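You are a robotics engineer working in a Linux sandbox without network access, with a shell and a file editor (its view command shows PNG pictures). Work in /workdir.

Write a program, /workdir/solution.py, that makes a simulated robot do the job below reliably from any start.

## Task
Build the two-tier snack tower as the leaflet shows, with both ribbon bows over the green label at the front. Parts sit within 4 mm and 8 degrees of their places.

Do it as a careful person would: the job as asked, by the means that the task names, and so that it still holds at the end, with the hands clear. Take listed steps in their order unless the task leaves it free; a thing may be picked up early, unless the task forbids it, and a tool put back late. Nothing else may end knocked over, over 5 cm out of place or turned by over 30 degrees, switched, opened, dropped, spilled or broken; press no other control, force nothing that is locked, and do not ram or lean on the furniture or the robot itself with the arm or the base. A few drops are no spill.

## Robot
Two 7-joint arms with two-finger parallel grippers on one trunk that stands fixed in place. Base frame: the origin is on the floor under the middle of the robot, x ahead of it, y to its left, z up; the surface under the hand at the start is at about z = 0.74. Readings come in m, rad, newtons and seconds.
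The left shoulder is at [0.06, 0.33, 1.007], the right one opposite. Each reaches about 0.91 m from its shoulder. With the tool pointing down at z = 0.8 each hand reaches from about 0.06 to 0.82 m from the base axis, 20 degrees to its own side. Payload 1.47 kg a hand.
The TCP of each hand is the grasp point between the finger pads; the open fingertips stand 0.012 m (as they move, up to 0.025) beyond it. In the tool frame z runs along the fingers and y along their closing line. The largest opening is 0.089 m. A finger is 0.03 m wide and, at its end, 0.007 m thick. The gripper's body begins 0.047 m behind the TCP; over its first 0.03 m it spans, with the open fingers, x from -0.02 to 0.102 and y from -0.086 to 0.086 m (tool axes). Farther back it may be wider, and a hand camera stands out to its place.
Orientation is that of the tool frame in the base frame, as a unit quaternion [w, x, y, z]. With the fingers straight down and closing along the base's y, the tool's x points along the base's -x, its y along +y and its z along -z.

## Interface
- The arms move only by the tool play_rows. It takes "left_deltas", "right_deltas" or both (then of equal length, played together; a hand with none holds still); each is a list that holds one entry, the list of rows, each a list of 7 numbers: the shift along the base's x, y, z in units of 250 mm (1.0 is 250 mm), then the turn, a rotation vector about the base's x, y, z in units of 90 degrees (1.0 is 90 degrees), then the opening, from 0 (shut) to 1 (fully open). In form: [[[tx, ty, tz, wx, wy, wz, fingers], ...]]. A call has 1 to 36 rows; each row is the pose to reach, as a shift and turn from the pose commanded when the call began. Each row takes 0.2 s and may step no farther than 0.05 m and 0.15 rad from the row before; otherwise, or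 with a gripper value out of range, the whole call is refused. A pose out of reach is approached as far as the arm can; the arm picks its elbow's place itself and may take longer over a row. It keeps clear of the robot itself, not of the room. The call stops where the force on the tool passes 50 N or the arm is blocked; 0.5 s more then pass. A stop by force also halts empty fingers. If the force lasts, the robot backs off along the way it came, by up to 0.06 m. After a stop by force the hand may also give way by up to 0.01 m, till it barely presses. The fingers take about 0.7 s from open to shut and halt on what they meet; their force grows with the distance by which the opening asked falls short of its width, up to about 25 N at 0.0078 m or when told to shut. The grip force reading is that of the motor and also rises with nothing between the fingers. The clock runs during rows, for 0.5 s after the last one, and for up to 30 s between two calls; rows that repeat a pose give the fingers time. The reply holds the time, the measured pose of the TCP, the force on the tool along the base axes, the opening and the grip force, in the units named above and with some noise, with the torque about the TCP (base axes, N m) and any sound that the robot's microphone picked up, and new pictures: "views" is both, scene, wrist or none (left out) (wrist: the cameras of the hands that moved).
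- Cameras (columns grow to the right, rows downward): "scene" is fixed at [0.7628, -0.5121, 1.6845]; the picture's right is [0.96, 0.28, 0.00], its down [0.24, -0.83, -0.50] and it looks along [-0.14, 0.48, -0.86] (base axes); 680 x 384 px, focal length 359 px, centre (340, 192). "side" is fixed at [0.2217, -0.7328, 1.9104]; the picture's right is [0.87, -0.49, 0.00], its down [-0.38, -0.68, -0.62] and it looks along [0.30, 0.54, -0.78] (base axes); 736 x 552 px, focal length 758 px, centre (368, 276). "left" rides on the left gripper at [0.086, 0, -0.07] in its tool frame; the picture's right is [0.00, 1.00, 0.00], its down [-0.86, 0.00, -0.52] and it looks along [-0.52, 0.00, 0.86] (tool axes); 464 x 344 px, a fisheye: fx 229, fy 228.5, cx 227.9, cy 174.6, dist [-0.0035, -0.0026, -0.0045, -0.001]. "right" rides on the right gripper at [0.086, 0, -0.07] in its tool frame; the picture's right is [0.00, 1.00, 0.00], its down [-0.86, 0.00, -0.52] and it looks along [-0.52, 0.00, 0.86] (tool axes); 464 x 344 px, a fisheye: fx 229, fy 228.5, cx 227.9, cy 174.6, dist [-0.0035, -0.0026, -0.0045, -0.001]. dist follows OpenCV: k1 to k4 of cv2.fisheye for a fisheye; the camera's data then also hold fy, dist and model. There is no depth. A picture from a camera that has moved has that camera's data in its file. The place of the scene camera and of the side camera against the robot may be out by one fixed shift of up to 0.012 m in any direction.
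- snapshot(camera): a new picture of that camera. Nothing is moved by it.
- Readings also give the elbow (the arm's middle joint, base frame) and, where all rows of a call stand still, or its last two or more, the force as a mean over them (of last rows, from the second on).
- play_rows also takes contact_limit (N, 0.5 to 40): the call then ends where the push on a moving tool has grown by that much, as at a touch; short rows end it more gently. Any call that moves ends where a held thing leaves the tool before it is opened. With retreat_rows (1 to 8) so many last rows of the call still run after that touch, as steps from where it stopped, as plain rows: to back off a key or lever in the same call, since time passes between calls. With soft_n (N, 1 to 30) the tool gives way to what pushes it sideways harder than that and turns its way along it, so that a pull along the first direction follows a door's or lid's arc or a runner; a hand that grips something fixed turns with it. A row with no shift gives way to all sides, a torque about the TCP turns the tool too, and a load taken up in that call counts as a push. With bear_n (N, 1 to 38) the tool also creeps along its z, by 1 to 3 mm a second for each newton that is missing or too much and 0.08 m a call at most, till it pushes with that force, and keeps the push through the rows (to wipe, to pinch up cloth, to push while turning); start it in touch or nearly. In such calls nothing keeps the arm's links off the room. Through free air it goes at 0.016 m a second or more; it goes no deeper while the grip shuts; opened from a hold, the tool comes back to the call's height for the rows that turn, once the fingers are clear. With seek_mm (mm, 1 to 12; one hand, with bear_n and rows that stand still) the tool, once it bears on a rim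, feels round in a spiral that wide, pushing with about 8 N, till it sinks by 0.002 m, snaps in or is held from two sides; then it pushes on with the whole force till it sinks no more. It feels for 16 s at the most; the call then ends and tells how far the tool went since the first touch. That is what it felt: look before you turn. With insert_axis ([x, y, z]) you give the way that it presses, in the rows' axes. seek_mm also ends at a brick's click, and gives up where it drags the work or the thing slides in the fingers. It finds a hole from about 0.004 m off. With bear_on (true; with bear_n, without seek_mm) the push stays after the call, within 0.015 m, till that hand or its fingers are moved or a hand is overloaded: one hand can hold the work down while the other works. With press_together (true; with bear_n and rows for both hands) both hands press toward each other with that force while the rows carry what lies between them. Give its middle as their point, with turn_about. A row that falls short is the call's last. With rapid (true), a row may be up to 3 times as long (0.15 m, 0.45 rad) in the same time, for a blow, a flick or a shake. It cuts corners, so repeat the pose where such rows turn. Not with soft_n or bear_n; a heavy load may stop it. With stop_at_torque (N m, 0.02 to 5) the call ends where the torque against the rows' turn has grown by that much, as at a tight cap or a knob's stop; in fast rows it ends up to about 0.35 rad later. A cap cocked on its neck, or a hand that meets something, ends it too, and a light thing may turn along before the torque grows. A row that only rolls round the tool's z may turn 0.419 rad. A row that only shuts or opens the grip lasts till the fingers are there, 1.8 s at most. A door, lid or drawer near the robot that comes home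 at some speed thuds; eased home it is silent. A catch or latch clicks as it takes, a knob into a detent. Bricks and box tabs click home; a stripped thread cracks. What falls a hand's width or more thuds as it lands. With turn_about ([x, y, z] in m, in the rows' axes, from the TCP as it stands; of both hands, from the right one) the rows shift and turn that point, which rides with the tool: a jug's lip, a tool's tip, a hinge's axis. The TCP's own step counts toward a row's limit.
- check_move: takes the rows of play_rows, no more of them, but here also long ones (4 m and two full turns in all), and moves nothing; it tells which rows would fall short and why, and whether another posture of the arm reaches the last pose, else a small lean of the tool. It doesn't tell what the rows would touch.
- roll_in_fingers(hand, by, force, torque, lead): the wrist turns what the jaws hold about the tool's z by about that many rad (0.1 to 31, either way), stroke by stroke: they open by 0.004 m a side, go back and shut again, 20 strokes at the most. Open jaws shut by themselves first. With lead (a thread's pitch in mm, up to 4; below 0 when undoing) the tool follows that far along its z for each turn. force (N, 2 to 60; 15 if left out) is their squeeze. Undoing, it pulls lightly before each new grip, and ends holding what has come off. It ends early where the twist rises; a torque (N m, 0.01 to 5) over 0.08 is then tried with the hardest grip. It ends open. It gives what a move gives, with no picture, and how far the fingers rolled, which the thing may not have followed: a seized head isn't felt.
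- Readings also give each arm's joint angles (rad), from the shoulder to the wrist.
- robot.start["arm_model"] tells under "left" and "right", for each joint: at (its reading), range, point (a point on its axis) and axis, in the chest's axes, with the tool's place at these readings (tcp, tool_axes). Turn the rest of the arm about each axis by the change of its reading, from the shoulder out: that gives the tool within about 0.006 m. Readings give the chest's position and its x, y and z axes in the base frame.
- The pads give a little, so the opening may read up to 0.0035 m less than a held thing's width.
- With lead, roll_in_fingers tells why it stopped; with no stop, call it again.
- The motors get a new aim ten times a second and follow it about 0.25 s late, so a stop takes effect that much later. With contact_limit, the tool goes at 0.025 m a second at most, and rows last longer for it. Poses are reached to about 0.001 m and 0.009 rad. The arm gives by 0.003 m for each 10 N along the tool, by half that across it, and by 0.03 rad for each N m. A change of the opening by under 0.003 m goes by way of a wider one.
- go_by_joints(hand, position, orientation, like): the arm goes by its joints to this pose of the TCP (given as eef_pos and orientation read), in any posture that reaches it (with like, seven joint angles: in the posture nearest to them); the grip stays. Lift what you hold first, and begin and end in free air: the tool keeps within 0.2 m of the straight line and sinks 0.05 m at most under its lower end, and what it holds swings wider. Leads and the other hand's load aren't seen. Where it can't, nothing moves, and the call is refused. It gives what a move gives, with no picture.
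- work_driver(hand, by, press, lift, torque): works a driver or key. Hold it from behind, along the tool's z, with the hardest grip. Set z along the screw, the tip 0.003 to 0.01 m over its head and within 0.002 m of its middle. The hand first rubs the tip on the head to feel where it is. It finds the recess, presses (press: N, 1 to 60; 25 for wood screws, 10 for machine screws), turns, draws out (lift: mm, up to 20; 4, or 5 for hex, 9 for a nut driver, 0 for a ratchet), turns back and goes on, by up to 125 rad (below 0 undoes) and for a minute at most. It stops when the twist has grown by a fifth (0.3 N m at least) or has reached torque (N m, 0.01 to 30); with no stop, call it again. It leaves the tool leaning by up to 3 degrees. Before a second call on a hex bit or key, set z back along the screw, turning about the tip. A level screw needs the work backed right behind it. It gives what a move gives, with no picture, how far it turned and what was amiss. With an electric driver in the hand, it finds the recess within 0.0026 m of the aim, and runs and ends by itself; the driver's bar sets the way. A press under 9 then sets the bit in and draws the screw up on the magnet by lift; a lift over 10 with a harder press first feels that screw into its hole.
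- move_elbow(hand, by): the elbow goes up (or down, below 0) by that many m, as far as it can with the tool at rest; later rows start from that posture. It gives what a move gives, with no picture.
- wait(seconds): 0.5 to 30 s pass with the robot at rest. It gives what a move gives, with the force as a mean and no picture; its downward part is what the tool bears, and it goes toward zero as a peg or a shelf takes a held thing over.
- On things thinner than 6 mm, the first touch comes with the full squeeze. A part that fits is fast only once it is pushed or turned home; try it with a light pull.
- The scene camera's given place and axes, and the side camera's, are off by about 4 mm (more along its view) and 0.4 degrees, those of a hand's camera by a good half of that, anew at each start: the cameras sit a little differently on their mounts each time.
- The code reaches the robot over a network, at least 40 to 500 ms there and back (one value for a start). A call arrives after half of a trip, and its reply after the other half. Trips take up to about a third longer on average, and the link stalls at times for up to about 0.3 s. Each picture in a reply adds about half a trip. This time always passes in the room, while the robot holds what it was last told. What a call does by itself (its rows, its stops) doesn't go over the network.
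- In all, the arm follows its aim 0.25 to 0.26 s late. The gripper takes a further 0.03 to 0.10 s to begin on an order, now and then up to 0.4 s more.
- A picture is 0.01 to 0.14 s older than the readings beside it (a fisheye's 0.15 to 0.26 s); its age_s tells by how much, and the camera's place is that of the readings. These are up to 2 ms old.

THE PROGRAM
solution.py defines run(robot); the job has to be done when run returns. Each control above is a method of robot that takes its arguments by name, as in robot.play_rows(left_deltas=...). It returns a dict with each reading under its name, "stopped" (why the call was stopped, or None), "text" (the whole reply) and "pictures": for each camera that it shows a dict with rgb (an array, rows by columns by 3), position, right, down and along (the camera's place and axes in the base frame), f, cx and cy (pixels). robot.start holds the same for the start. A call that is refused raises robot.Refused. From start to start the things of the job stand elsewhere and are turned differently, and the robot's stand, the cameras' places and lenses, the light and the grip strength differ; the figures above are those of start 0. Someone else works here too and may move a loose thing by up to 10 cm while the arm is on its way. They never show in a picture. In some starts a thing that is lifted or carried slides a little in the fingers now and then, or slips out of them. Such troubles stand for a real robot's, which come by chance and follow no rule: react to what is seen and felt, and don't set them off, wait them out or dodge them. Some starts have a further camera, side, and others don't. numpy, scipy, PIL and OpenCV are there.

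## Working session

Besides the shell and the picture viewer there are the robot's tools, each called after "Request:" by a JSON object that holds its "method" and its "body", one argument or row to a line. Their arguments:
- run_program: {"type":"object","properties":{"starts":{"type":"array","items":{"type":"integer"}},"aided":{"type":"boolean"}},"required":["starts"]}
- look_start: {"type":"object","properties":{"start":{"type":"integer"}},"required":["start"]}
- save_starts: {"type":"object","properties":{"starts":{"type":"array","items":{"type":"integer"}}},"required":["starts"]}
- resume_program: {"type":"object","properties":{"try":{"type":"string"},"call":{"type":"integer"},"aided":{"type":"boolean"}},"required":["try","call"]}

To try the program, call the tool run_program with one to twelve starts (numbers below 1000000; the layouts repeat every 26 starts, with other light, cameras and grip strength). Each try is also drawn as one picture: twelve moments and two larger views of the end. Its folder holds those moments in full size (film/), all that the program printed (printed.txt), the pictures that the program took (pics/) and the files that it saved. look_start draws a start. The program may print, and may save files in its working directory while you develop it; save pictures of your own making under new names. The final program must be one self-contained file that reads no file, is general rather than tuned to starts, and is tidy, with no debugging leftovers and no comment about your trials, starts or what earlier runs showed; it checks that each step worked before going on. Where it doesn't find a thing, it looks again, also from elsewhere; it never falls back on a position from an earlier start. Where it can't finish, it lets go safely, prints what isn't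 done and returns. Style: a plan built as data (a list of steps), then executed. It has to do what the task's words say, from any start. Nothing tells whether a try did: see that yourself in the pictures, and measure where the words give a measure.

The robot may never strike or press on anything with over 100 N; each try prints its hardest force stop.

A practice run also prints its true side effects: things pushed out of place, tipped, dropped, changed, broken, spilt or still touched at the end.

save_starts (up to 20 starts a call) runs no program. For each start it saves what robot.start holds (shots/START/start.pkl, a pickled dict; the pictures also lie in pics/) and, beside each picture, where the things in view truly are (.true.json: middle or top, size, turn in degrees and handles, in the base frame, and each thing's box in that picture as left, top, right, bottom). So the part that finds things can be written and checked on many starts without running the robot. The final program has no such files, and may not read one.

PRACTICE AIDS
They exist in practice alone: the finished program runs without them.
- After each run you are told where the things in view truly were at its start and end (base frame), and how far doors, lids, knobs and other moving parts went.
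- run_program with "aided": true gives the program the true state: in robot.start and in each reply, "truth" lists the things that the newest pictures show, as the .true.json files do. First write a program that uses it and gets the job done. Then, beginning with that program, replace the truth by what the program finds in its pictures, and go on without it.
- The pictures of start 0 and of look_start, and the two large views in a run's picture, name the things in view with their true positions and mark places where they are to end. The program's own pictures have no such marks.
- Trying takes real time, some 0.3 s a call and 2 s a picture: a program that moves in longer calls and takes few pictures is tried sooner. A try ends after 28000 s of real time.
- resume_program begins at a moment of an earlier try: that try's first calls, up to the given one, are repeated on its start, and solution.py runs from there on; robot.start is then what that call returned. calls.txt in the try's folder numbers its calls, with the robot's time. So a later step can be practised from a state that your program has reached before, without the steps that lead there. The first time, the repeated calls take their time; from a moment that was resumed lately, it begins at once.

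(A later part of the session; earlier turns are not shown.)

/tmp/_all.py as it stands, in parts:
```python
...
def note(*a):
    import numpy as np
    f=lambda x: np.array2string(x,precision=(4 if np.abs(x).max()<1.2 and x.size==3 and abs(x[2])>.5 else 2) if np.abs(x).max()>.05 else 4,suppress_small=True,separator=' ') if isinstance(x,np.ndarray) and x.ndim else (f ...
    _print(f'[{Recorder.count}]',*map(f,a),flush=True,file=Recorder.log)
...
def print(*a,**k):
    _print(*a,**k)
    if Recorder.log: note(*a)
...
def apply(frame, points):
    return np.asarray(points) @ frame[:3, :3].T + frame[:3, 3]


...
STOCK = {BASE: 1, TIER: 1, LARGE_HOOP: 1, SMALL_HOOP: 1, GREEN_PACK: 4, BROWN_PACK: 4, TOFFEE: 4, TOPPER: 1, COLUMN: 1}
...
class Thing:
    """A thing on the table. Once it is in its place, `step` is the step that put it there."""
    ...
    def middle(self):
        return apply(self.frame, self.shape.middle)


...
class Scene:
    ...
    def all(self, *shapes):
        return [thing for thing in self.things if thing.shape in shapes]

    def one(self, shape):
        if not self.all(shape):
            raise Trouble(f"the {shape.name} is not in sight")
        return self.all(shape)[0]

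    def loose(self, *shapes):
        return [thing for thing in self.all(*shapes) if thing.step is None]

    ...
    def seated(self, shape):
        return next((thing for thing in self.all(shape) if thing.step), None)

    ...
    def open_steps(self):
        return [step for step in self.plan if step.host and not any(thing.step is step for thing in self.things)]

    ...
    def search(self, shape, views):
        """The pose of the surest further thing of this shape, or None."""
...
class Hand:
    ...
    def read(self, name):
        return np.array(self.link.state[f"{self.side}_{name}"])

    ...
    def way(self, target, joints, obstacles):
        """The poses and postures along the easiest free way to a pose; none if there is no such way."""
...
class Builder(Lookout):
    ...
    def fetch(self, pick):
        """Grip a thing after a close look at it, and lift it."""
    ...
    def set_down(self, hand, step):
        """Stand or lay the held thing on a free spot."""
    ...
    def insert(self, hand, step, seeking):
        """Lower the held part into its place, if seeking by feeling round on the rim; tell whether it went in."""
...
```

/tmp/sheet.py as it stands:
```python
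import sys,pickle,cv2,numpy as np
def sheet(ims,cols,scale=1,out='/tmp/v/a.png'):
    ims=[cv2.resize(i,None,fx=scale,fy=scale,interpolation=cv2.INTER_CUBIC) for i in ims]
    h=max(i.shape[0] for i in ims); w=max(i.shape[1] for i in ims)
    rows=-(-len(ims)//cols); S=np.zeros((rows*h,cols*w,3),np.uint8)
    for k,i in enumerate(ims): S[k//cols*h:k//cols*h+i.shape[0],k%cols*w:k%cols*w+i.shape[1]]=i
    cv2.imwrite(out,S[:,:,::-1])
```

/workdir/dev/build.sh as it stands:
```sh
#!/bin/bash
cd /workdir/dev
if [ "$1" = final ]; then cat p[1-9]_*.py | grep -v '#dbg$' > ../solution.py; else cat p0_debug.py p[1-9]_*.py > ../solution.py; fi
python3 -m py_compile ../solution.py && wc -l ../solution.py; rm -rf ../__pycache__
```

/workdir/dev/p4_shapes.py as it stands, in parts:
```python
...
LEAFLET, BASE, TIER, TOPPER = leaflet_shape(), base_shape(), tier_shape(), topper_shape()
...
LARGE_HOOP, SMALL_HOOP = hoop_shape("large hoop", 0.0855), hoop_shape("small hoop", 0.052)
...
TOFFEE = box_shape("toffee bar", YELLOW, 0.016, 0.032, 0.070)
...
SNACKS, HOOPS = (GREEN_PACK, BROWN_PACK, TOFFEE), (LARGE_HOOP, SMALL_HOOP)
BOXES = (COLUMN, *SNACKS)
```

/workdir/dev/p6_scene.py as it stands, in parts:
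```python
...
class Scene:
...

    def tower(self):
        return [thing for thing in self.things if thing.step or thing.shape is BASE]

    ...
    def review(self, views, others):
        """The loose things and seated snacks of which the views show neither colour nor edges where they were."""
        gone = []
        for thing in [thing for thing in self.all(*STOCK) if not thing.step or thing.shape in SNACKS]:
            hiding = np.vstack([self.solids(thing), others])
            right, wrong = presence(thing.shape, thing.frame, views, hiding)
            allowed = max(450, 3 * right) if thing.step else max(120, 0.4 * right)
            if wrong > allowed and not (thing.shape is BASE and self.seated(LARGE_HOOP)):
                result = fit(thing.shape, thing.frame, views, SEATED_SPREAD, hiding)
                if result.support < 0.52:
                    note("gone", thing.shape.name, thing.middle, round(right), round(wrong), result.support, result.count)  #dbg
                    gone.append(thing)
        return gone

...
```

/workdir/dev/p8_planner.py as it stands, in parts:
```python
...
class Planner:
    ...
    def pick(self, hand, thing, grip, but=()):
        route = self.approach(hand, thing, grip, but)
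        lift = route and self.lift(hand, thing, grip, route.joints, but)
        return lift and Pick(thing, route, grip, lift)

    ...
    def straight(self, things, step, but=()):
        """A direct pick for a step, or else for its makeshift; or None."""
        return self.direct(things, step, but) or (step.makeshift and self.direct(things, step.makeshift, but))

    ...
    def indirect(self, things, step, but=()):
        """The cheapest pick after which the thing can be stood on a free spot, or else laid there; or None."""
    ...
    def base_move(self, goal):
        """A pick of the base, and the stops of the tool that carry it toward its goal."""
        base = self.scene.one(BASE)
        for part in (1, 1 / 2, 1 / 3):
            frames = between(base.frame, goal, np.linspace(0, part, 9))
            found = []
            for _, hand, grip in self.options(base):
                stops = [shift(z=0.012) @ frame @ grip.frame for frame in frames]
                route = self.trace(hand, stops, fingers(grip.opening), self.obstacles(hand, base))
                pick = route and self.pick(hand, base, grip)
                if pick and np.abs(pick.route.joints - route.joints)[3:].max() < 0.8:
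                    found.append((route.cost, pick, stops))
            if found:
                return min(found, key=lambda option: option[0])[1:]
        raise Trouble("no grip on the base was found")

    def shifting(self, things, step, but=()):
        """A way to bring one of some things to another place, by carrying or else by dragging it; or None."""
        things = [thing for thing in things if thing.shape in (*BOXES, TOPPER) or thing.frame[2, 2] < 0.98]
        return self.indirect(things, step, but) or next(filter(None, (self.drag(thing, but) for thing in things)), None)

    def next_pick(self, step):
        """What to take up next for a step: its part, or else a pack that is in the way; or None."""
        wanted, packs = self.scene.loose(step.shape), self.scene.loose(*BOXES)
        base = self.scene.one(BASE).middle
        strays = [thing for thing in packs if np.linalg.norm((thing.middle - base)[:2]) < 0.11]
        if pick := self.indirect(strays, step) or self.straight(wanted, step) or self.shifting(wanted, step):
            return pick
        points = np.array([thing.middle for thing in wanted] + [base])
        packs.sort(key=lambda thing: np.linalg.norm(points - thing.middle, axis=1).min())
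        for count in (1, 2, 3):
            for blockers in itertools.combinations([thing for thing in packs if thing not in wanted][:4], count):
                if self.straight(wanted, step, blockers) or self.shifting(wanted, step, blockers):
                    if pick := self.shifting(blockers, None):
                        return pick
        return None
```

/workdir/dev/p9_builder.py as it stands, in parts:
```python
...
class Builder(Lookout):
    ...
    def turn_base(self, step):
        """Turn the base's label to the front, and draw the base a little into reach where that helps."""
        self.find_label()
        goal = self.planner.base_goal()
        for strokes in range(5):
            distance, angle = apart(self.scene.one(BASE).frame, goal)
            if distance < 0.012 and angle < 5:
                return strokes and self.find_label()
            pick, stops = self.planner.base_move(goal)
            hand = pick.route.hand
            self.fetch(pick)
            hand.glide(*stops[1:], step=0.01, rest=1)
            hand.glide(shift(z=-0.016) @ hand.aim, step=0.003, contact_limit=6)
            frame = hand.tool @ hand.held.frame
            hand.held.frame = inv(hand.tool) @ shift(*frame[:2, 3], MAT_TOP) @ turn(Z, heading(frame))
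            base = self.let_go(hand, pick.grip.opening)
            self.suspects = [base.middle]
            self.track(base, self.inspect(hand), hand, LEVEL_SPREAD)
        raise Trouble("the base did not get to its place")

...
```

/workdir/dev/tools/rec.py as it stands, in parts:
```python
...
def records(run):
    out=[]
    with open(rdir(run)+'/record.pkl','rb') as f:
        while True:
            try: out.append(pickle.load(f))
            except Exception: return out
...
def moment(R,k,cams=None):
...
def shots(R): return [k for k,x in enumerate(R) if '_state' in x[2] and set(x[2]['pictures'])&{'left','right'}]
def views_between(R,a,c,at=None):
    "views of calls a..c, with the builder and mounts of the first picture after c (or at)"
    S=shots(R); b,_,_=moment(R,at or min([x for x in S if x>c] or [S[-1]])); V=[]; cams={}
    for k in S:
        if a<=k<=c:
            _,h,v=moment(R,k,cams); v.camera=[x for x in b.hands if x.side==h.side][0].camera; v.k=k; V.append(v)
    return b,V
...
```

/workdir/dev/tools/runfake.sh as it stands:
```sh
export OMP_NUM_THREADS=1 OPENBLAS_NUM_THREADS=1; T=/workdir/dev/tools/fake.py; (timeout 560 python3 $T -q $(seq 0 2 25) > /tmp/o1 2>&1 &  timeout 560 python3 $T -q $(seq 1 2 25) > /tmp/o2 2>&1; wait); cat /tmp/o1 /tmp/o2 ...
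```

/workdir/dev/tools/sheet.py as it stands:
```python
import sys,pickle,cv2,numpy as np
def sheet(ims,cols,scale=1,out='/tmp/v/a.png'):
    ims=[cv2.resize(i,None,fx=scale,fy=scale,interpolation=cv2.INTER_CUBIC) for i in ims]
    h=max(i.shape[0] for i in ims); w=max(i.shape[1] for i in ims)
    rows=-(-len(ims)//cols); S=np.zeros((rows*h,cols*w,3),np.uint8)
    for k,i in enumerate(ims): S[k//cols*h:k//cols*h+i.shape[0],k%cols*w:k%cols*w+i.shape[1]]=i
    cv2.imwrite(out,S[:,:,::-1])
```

View /tmp/v/a.png

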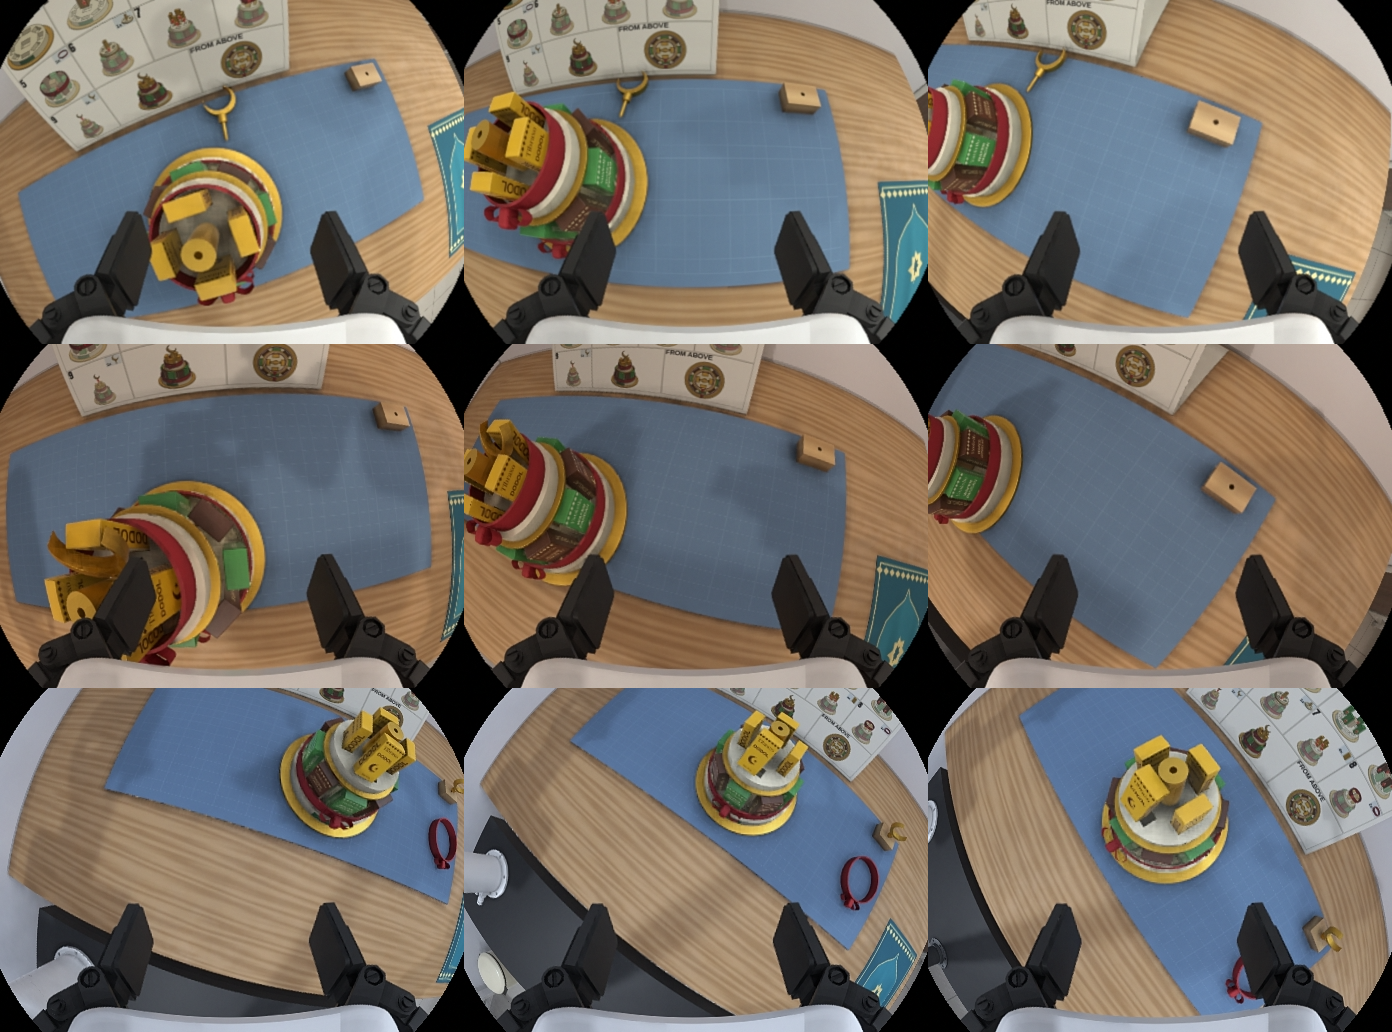

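```bash
cd /workdir/dev; mkdir -p old/v0100 && cp p*.py old/v0100/ && python3 - <<'EOF'
import sys; sys.path.insert(0,'tools'); from ed import *
sub('p6','''            if found:
                best = max(found, key=lambda pair: pair[0])[1]
                note("search", shape.name, guess.__name__, apply(best.frame, shape.middle), best.frame[2, 2], round(max(w for w, _ in found), 2), round(best.support, 2))  #dbg
                return best.frame
        return None
''','''            best = max(found, key=lambda pair: pair[0])[1] if found else None
            if best: note("search", shape.name, guess.__name__, apply(best.frame, shape.middle), best.frame[2, 2], round(max(w for w, _ in found), 2), round(best.support, 2))  #dbg
            if best and (best.support > 0.7 or not self.on_tower(apply(best.frame, shape.middle))):
                break
        return best and best.frame
''')
sub('p6','''    def tower(self):
''','''    def on_tower(self, point):
        return any(np.linalg.norm((point - base.middle)[:2]) < BASE.radius for base in self.all(BASE))

    def tower(self):
''')
sub('p6','''        """The loose things and seated snacks of which the views show neither colour nor edges where they were."""
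        gone = []
        for thing in [thing for thing in self.all(*STOCK) if not thing.step or thing.shape in SNACKS]:
''','''        """The loose things and unbound snacks of which the views show neither colour nor edges where they were."""
        gone, bound = [], [hoop.step.host for hoop in self.all(*HOOPS) if hoop.step]
        for thing in [thing for thing in self.all(*STOCK)
                      if not thing.step or (thing.shape in SNACKS and thing.step.host not in bound)]:
''')
sub('p6','''not (thing.shape is BASE and self.seated(LARGE_HOOP)):''','''not (thing.shape is BASE and BASE in bound):''')
cut('p8','    def next_pick(self, step):',None,'') if False else None
s=open('p8_planner.py').read()
a=s.index('    def next_pick(self, step):')
s=s[:a]+'''    def unblocking(self, things, step, packs):
        """A way to shift one of some packs that keeps the hands from some things or from a step's place; or None."""
        points = np.array([thing.middle for thing in things] + [self.scene.one(BASE).middle] * bool(step))
        packs = sorted((pack for pack in packs if pack not in things),
                       key=lambda pack: np.linalg.norm(points - pack.middle, axis=1).min())
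        for count in (1, 2, 3):
            for blockers in itertools.combinations(packs[:4], count):
                if (step and self.straight(things, step, blockers)) or self.shifting(things, step, blockers):
                    if pick := self.shifting(blockers, None):
                        return pick
        return None

    def next_pick(self, step):
        """What to take up next for a step: a pack that lies on or by the tower, the step's part, or what is in their way."""
        wanted, packs = self.scene.loose(step.shape), self.scene.loose(*BOXES)
        base = self.scene.one(BASE).middle
        strays = [thing for thing in packs if np.linalg.norm((thing.middle - base)[:2]) < 0.11]
        fallen = [thing for thing in strays if self.scene.on_tower(thing.middle)]
        return (self.indirect(strays, step) or (fallen and self.unblocking(fallen, None, self.scene.all(*SNACKS)))
                or self.straight(wanted, step) or self.shifting(wanted, step) or self.unblocking(wanted, step, packs))


'''
open('p8_planner.py','w').write(s)
sub('p9','''            self.fetch(pick)
        hand = next(hand for hand in self.hands if hand.held)
''','''            self.fetch(pick)
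            if pick.thing.step:
                return self.set_down(pick.route.hand, step)
        hand = next(hand for hand in self.hands if hand.held)
''')
EOF
tail -c 300 old/v0100/p8_planner.py | cat -A | tail -4; grep -n "radius" p4_shapes.py | head; grep -n "^class Fit" -A8 p5_fit.py; ./build.sh; cat > /tmp/t4.py <<'EOF'
import sys; sys.path.insert(0,'/workdir/dev/tools')
from rec import *
import time
print(BASE.radius)
R=records('022_start72')
for a,c in ((522,528),(529,534),(535,540),(541,546)):
    b,V=views_between(R,a,c)
    b.scene.things=[t for t in b.scene.things if not (t.shape is TOFFEE and not t.step)]
    t0=time.time(); f=b.scene.search(TOFFEE,V); print(len(V),time.time()-t0, f is not None and (apply(f,TOFFEE.middle).round(4),f[:3,2].round(2)))
    if f is not None:
        b.scene.things.append(Thing(TOFFEE,f)); step=b.scene.open_steps()[0]; t0=time.time(); p=b.planner.next_pick(step); print('  ',step.words,p and (p.thing.step and p.thing.step.words,p.thing.middle.round(3)),time.time()-t0)
print([ (t['name'],t.get('middle'),t.get('turn')) for t in R[546][2].get('truth',[]) if 'toffee' in t['name']] if 'truth' in R[546][2] else R[546][2].keys())
EOF
python3 /tmp/t4.py 2>&1 | tail -30 | cut -c1-250
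```

```text
                        return pick$
        return None$
$
$
11:def circle(radius, count=48, centre=(0, 0), span=(0, 360)):
13:    return radius * np.c_[np.cos(angles), np.sin(angles)] + centre
105:        self.radius = np.linalg.norm(self.edges[:, :3] - self.middle, axis=1).max()
158:def hoop_shape(name, radius):
160:    outer, inner = circle(radius, 72), circle(radius - thick, 72)[::-1]
161:    knot = oblong(0.018, 0.014, shift(-radius - 0.009))
163:    crown = np.c_[level(circle(radius - thick / 2, 36), tall), np.tile(Z * thick * radius * np.pi / 18, (36, 1))]
166:    bow = block((-radius - 0.017, -radius), (-0.029, 0.029), (0.002, 0.024))
167:    return Shape(name, (RED,), edges, patches, band(radius - thick, radius, 0, tall) + [bow], size=(2 * radius, 2 * radius, tall))
139:class Fit:
140-    frame: np.ndarray
141-    support: float
142-    count: int
143-
144-
145-def fit(shape, frame, views, spread=LEVEL_SPREAD, others=(), reach=5, pivot=None, mount_spread=(0,) * 6):
146-    """Lay the shape's edges on the pictures' edges.
147-
2346 ../solution.py
0.08945208057913473
[528] search toffee bar resting [ 0.5606 -0.0608  0.9156] 0.999 2.47 0.51
[528] search toffee bar leaning [ 0.5622 -0.0553  0.9137] 0.943 2.65 0.67
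3 1.5412485599517822 (array([ 0.5622, -0.0553,  0.9137]), array([ 0.31, -0.12,  0.94]))
   put a toffee bar at the front of the upper tier (None, array([ 0.562, -0.055,  0.914])) 1.2831072807312012
[534] search toffee bar resting [ 0.5784 -0.0487  0.8861] 0.133 2.22 0.46
[534] search toffee bar leaning [ 0.5638 -0.0549  0.9126] 0.94 2.9 0.89
3 1.4960927963256836 (array([ 0.5638, -0.0549,  0.9126]), array([ 0.32, -0.12,  0.94]))
   put a toffee bar at the front of the upper tier (None, array([ 0.564, -0.055,  0.913])) 1.2559492588043213
[540] search toffee bar resting [ 0.5805 -0.0507  0.8842] 0.216 2.36 0.59
[540] search toffee bar leaning [ 0.5636 -0.0547  0.9127] -0.939 2.92 0.91
3 1.557542085647583 (array([ 0.5636, -0.0547,  0.9127]), array([-0.32,  0.12, -0.94]))
   put a toffee bar at the front of the upper tier (None, array([ 0.564, -0.055,  0.913])) 1.6843268871307373
[546] search toffee bar resting [ 0.5805 -0.0518  0.8843] 0.222 2.33 0.54
[546] search toffee bar leaning [ 0.5636 -0.0547  0.9126] -0.939 2.98 0.96
3 1.5631718635559082 (array([ 0.5636, -0.0547,  0.9126]), array([-0.32,  0.13, -0.94]))
   put a toffee bar at the front of the upper tier (None, array([ 0.564, -0.055,  0.913])) 1.6541094779968262
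[('toffee bar', None, None), ('toffee bar', None, None), ('toffee bar', None, None), ('toffee bar', None, None)]
```

```bash
cd /workdir/dev; cat > /tmp/t3.py <<'EOF'
import sys; sys.path.insert(0,'/workdir/dev/tools')
from rec import *
import env, time, itertools
for run,k in (('022_start43',200),('022_start52',172)):
    R=records(run); S=shots(R)
    b,h,v=moment(R,min(x for x in S if x>=k))
    for hh in b.hands: hh.held=None
    for i in range(3):
        step=b.scene.open_steps()[0]; t0=time.time(); p=b.planner.next_pick(step); print(run,step.words,'|',p and (p.thing.shape.name,p.thing.step and p.thing.step.words,p.thing.middle.round(3)),round(time.time()-t0,1))
        if p: b.scene.things.remove(p.thing)
EOF
python3 /tmp/t3.py 2>&1 | tail; bash tools/runfake.sh | paste - - | cut -c1-150
```

```text
022_start43 put a brown pack at the back right of the base | ('green pack', 'put a green pack at the back of the base', array([0.711, 0.041, 0.809])) 1.4
022_start43 put a green pack at the back of the base | ('brown pack', None, array([ 0.7  , -0.003,  0.818])) 0.6
022_start43 put a green pack at the back of the base | None 0.0
022_start52 put a brown pack at the back right of the base | ('green pack', 'put a green pack at the right of the base', array([ 0.565, -0.058,  0.809])) 1.5
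022_start52 put a green pack at the right of the base | ('brown pack', None, array([ 0.604, -0.041,  0.796])) 0.6
022_start52 put a green pack at the right of the base | None 0.0
== 0: left 0 picks 18 x0 cpu 15 clock 434	== 2: left 0 picks 18 x0 cpu 16 clock 446
== 4: left 0 picks 25 x1 cpu 28 clock 712	== 6: left 0 picks 20 x0 cpu 21 clock 520
== 8: left 0 picks 22 x0 cpu 25 clock 610	== 10: left 0 picks 20 x1 cpu 20 clock 522
== 12: left 0 picks 18 x0 cpu 17 clock 390	== 14: left 0 picks 20 x0 cpu 17 clock 511
== 16: left 0 picks 19 x0 cpu 16 clock 466	== 18: left 0 picks 20 x0 cpu 20 clock 512
== 20: left 0 picks 18 x0 cpu 17 clock 426	== 22: left 0 picks 21 x0 cpu 19 clock 546
== 24: left 0 picks 22 x0 cpu 29 clock 592	== 1: left 0 picks 18 x0 cpu 16 clock 402
== 3: left 0 picks 25 x0 cpu 29 clock 728	== 5: left 0 picks 20 x0 cpu 15 clock 496
== 7: left 0 picks 19 x0 cpu 17 clock 463	== 9: left 0 picks 22 x0 cpu 22 clock 551
== 11: left 0 picks 21 x0 cpu 19 clock 519	== 13: left 0 picks 23 x1 cpu 24 clock 647
== 15: left 0 picks 20 x0 cpu 20 clock 491	== 17: left 0 picks 18 x0 cpu 17 clock 424
== 19: left 0 picks 22 x0 cpu 23 clock 574	== 21: left 0 picks 20 x0 cpu 18 clock 500
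== 23: left 0 picks 20 x0 cpu 16 clock 496	== 25: left 0 picks 23 x0 cpu 23 clock 624
```

```bash
cd /workdir/dev; ./build.sh; grep -n -i "sabot\|DROP\|victim" ../solution.py | head -5; cat p0_debug.py | head -64; df -h /workdir | tail -1
```

```text
2346 ../solution.py
2:SABOTAGE=[]
27:    def sabotage(s,args):
29:        if 'victims' not in s.__dict__:
31:            s.victims=[{x.name:x for x in STOCK}[n] for n in s.rng.choice(SABOTAGE,4,replace=False)]; s.judged=[]; note('VICTIMS',[v.name for v in s.victims])
33:        if s.busy or not h.held or h.held.shape not in s.victims or any(h.held is x for x in s.judged): return None
import pickle as _pk, time as _tm
SABOTAGE=[]
def note(*a):
    import numpy as np
    f=lambda x: np.array2string(x,precision=(4 if np.abs(x).max()<1.2 and x.size==3 and abs(x[2])>.5 else 2) if np.abs(x).max()>.05 else 4,suppress_small=True,separator=' ') if isinstance(x,np.ndarray) and x.ndim else (f'{float(x):.3g}' if isinstance(x,(float,np.floating,np.ndarray)) else str(x))
    _print(f'[{Recorder.count}]',*map(f,a),flush=True,file=Recorder.log)
_print=print
def print(*a,**k):
    _print(*a,**k)
    if Recorder.log: note(*a)
class Recorder:
    log=None; count=0; builder=None; enabled=True; truths=[]
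    def __init__(s,robot):
        if Recorder.enabled: Recorder.log=open('notes.txt','w')
        s.robot=robot; s.start=robot.start; s.Refused=robot.Refused; s.f=open('record.pkl','wb') if Recorder.enabled else None; s.save('start',{},robot.start)
    def save(s,name,args,r):
        import cv2
        if not s.f: return
        r=dict(r)
        b=Recorder.builder
        if r.get('truth') and r.get('pictures'): Recorder.truths.append(r['truth'])
        if b and r.get('pictures'):
            r['_state']=dict(mat=b.scene.mat,things=[(t.shape.name,t.frame,t.step and PLAN.index(t.step)-1) for t in b.scene.things],
                hands={h.side:(h.camera.mount,h.held and (h.held.shape.name,h.held.frame)) for h in b.hands})
        if r.get('pictures'): r['pictures']={k:{**p,'rgb':cv2.imencode('.png',p['rgb'])[1]} for k,p in r['pictures'].items()}
        _pk.dump((name,args,r),s.f); s.f.flush()
    def sabotage(s,args):
        import numpy as np
        if 'victims' not in s.__dict__:
            s.rng=np.random.default_rng(int(s.start['pictures']['scene']['rgb'].astype(int).sum())); s.busy=False
            s.victims=[{x.name:x for x in STOCK}[n] for n in s.rng.choice(SABOTAGE,4,replace=False)]; s.judged=[]; note('VICTIMS',[v.name for v in s.victims])
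        b=Recorder.builder; h=[h for h in b.hands if h.side==args['hand']][0]
        if s.busy or not h.held or h.held.shape not in s.victims or any(h.held is x for x in s.judged): return None
        if np.linalg.norm((np.array(args['position'])-b.scene.one(BASE).middle)[:2])>.14: return None
        s.judged.append(h.held)
        if h.held.shape in SNACKS and s.rng.random()<.4: return None
        s.victims.remove(h.held.shape); s.busy=True
        like=np.array(args['like']); back=s.rng.choice([0,0.01,.025,.05,.09])
        J=np.linspace(like,h.joints,60); T=h.arm.forward(J)[0]; i=int(np.argmax(np.linalg.norm(T[:,:3,3]-T[0,:3,3],axis=1)>=back))
        try: s.go_by_joints(hand=h.side,position=T[i,:3,3].tolist(),orientation=np.roll(Rotation.from_matrix(T[i,:3,:3]).as_quat(),1).tolist(),like=J[i].tolist())
        except s.Refused: s.busy=False; return None
        note('DROP',h.held.shape.name,back,apply(T[i]@h.held.frame,h.held.shape.middle))
        s.play_rows(**{h.side+'_deltas':[[[0]*6+[min(1,(h.width+.025)/.089)]]*3]}); r=s.play_rows(**{h.side+'_deltas':[[[0]*7]*3]}); s.busy=False
        return {**r,'stopped':'the held thing left the tool'}
    def __getattr__(s,name):
        def call(**args):
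            if SABOTAGE and name=='go_by_joints' and (r:=s.sabotage(args)): return r
            Recorder.count+=1
            if SABOTAGE and Recorder.count>1050: raise RuntimeError('too long')
            try: r=getattr(s.robot,name)(**args)
            except s.Refused as e:
                s.save(name,args,{'refused':str(e)}); raise
            s.save(name,args,r)
            for l in str(r.get('text','')).split('\n'):
                if 'sound' in l.lower() or 'thud' in l: note('SOUND',l[:100])
            return r
        return call
def audit(b):
    if Recorder.truths:
        seen={(t['name'],round(t['centre'][0],2),round(t['centre'][1],2)):t for tr in Recorder.truths[-3:] for t in tr}
        note('TRUTH',len(seen),[(k,t['tilt']) for k,t in seen.items() if t['tilt']>2])
    note('cpu',_tm.process_time(),'clock',b.link.state['clock'])
/dev/vda        252G  7.3G   74G   9% /
```

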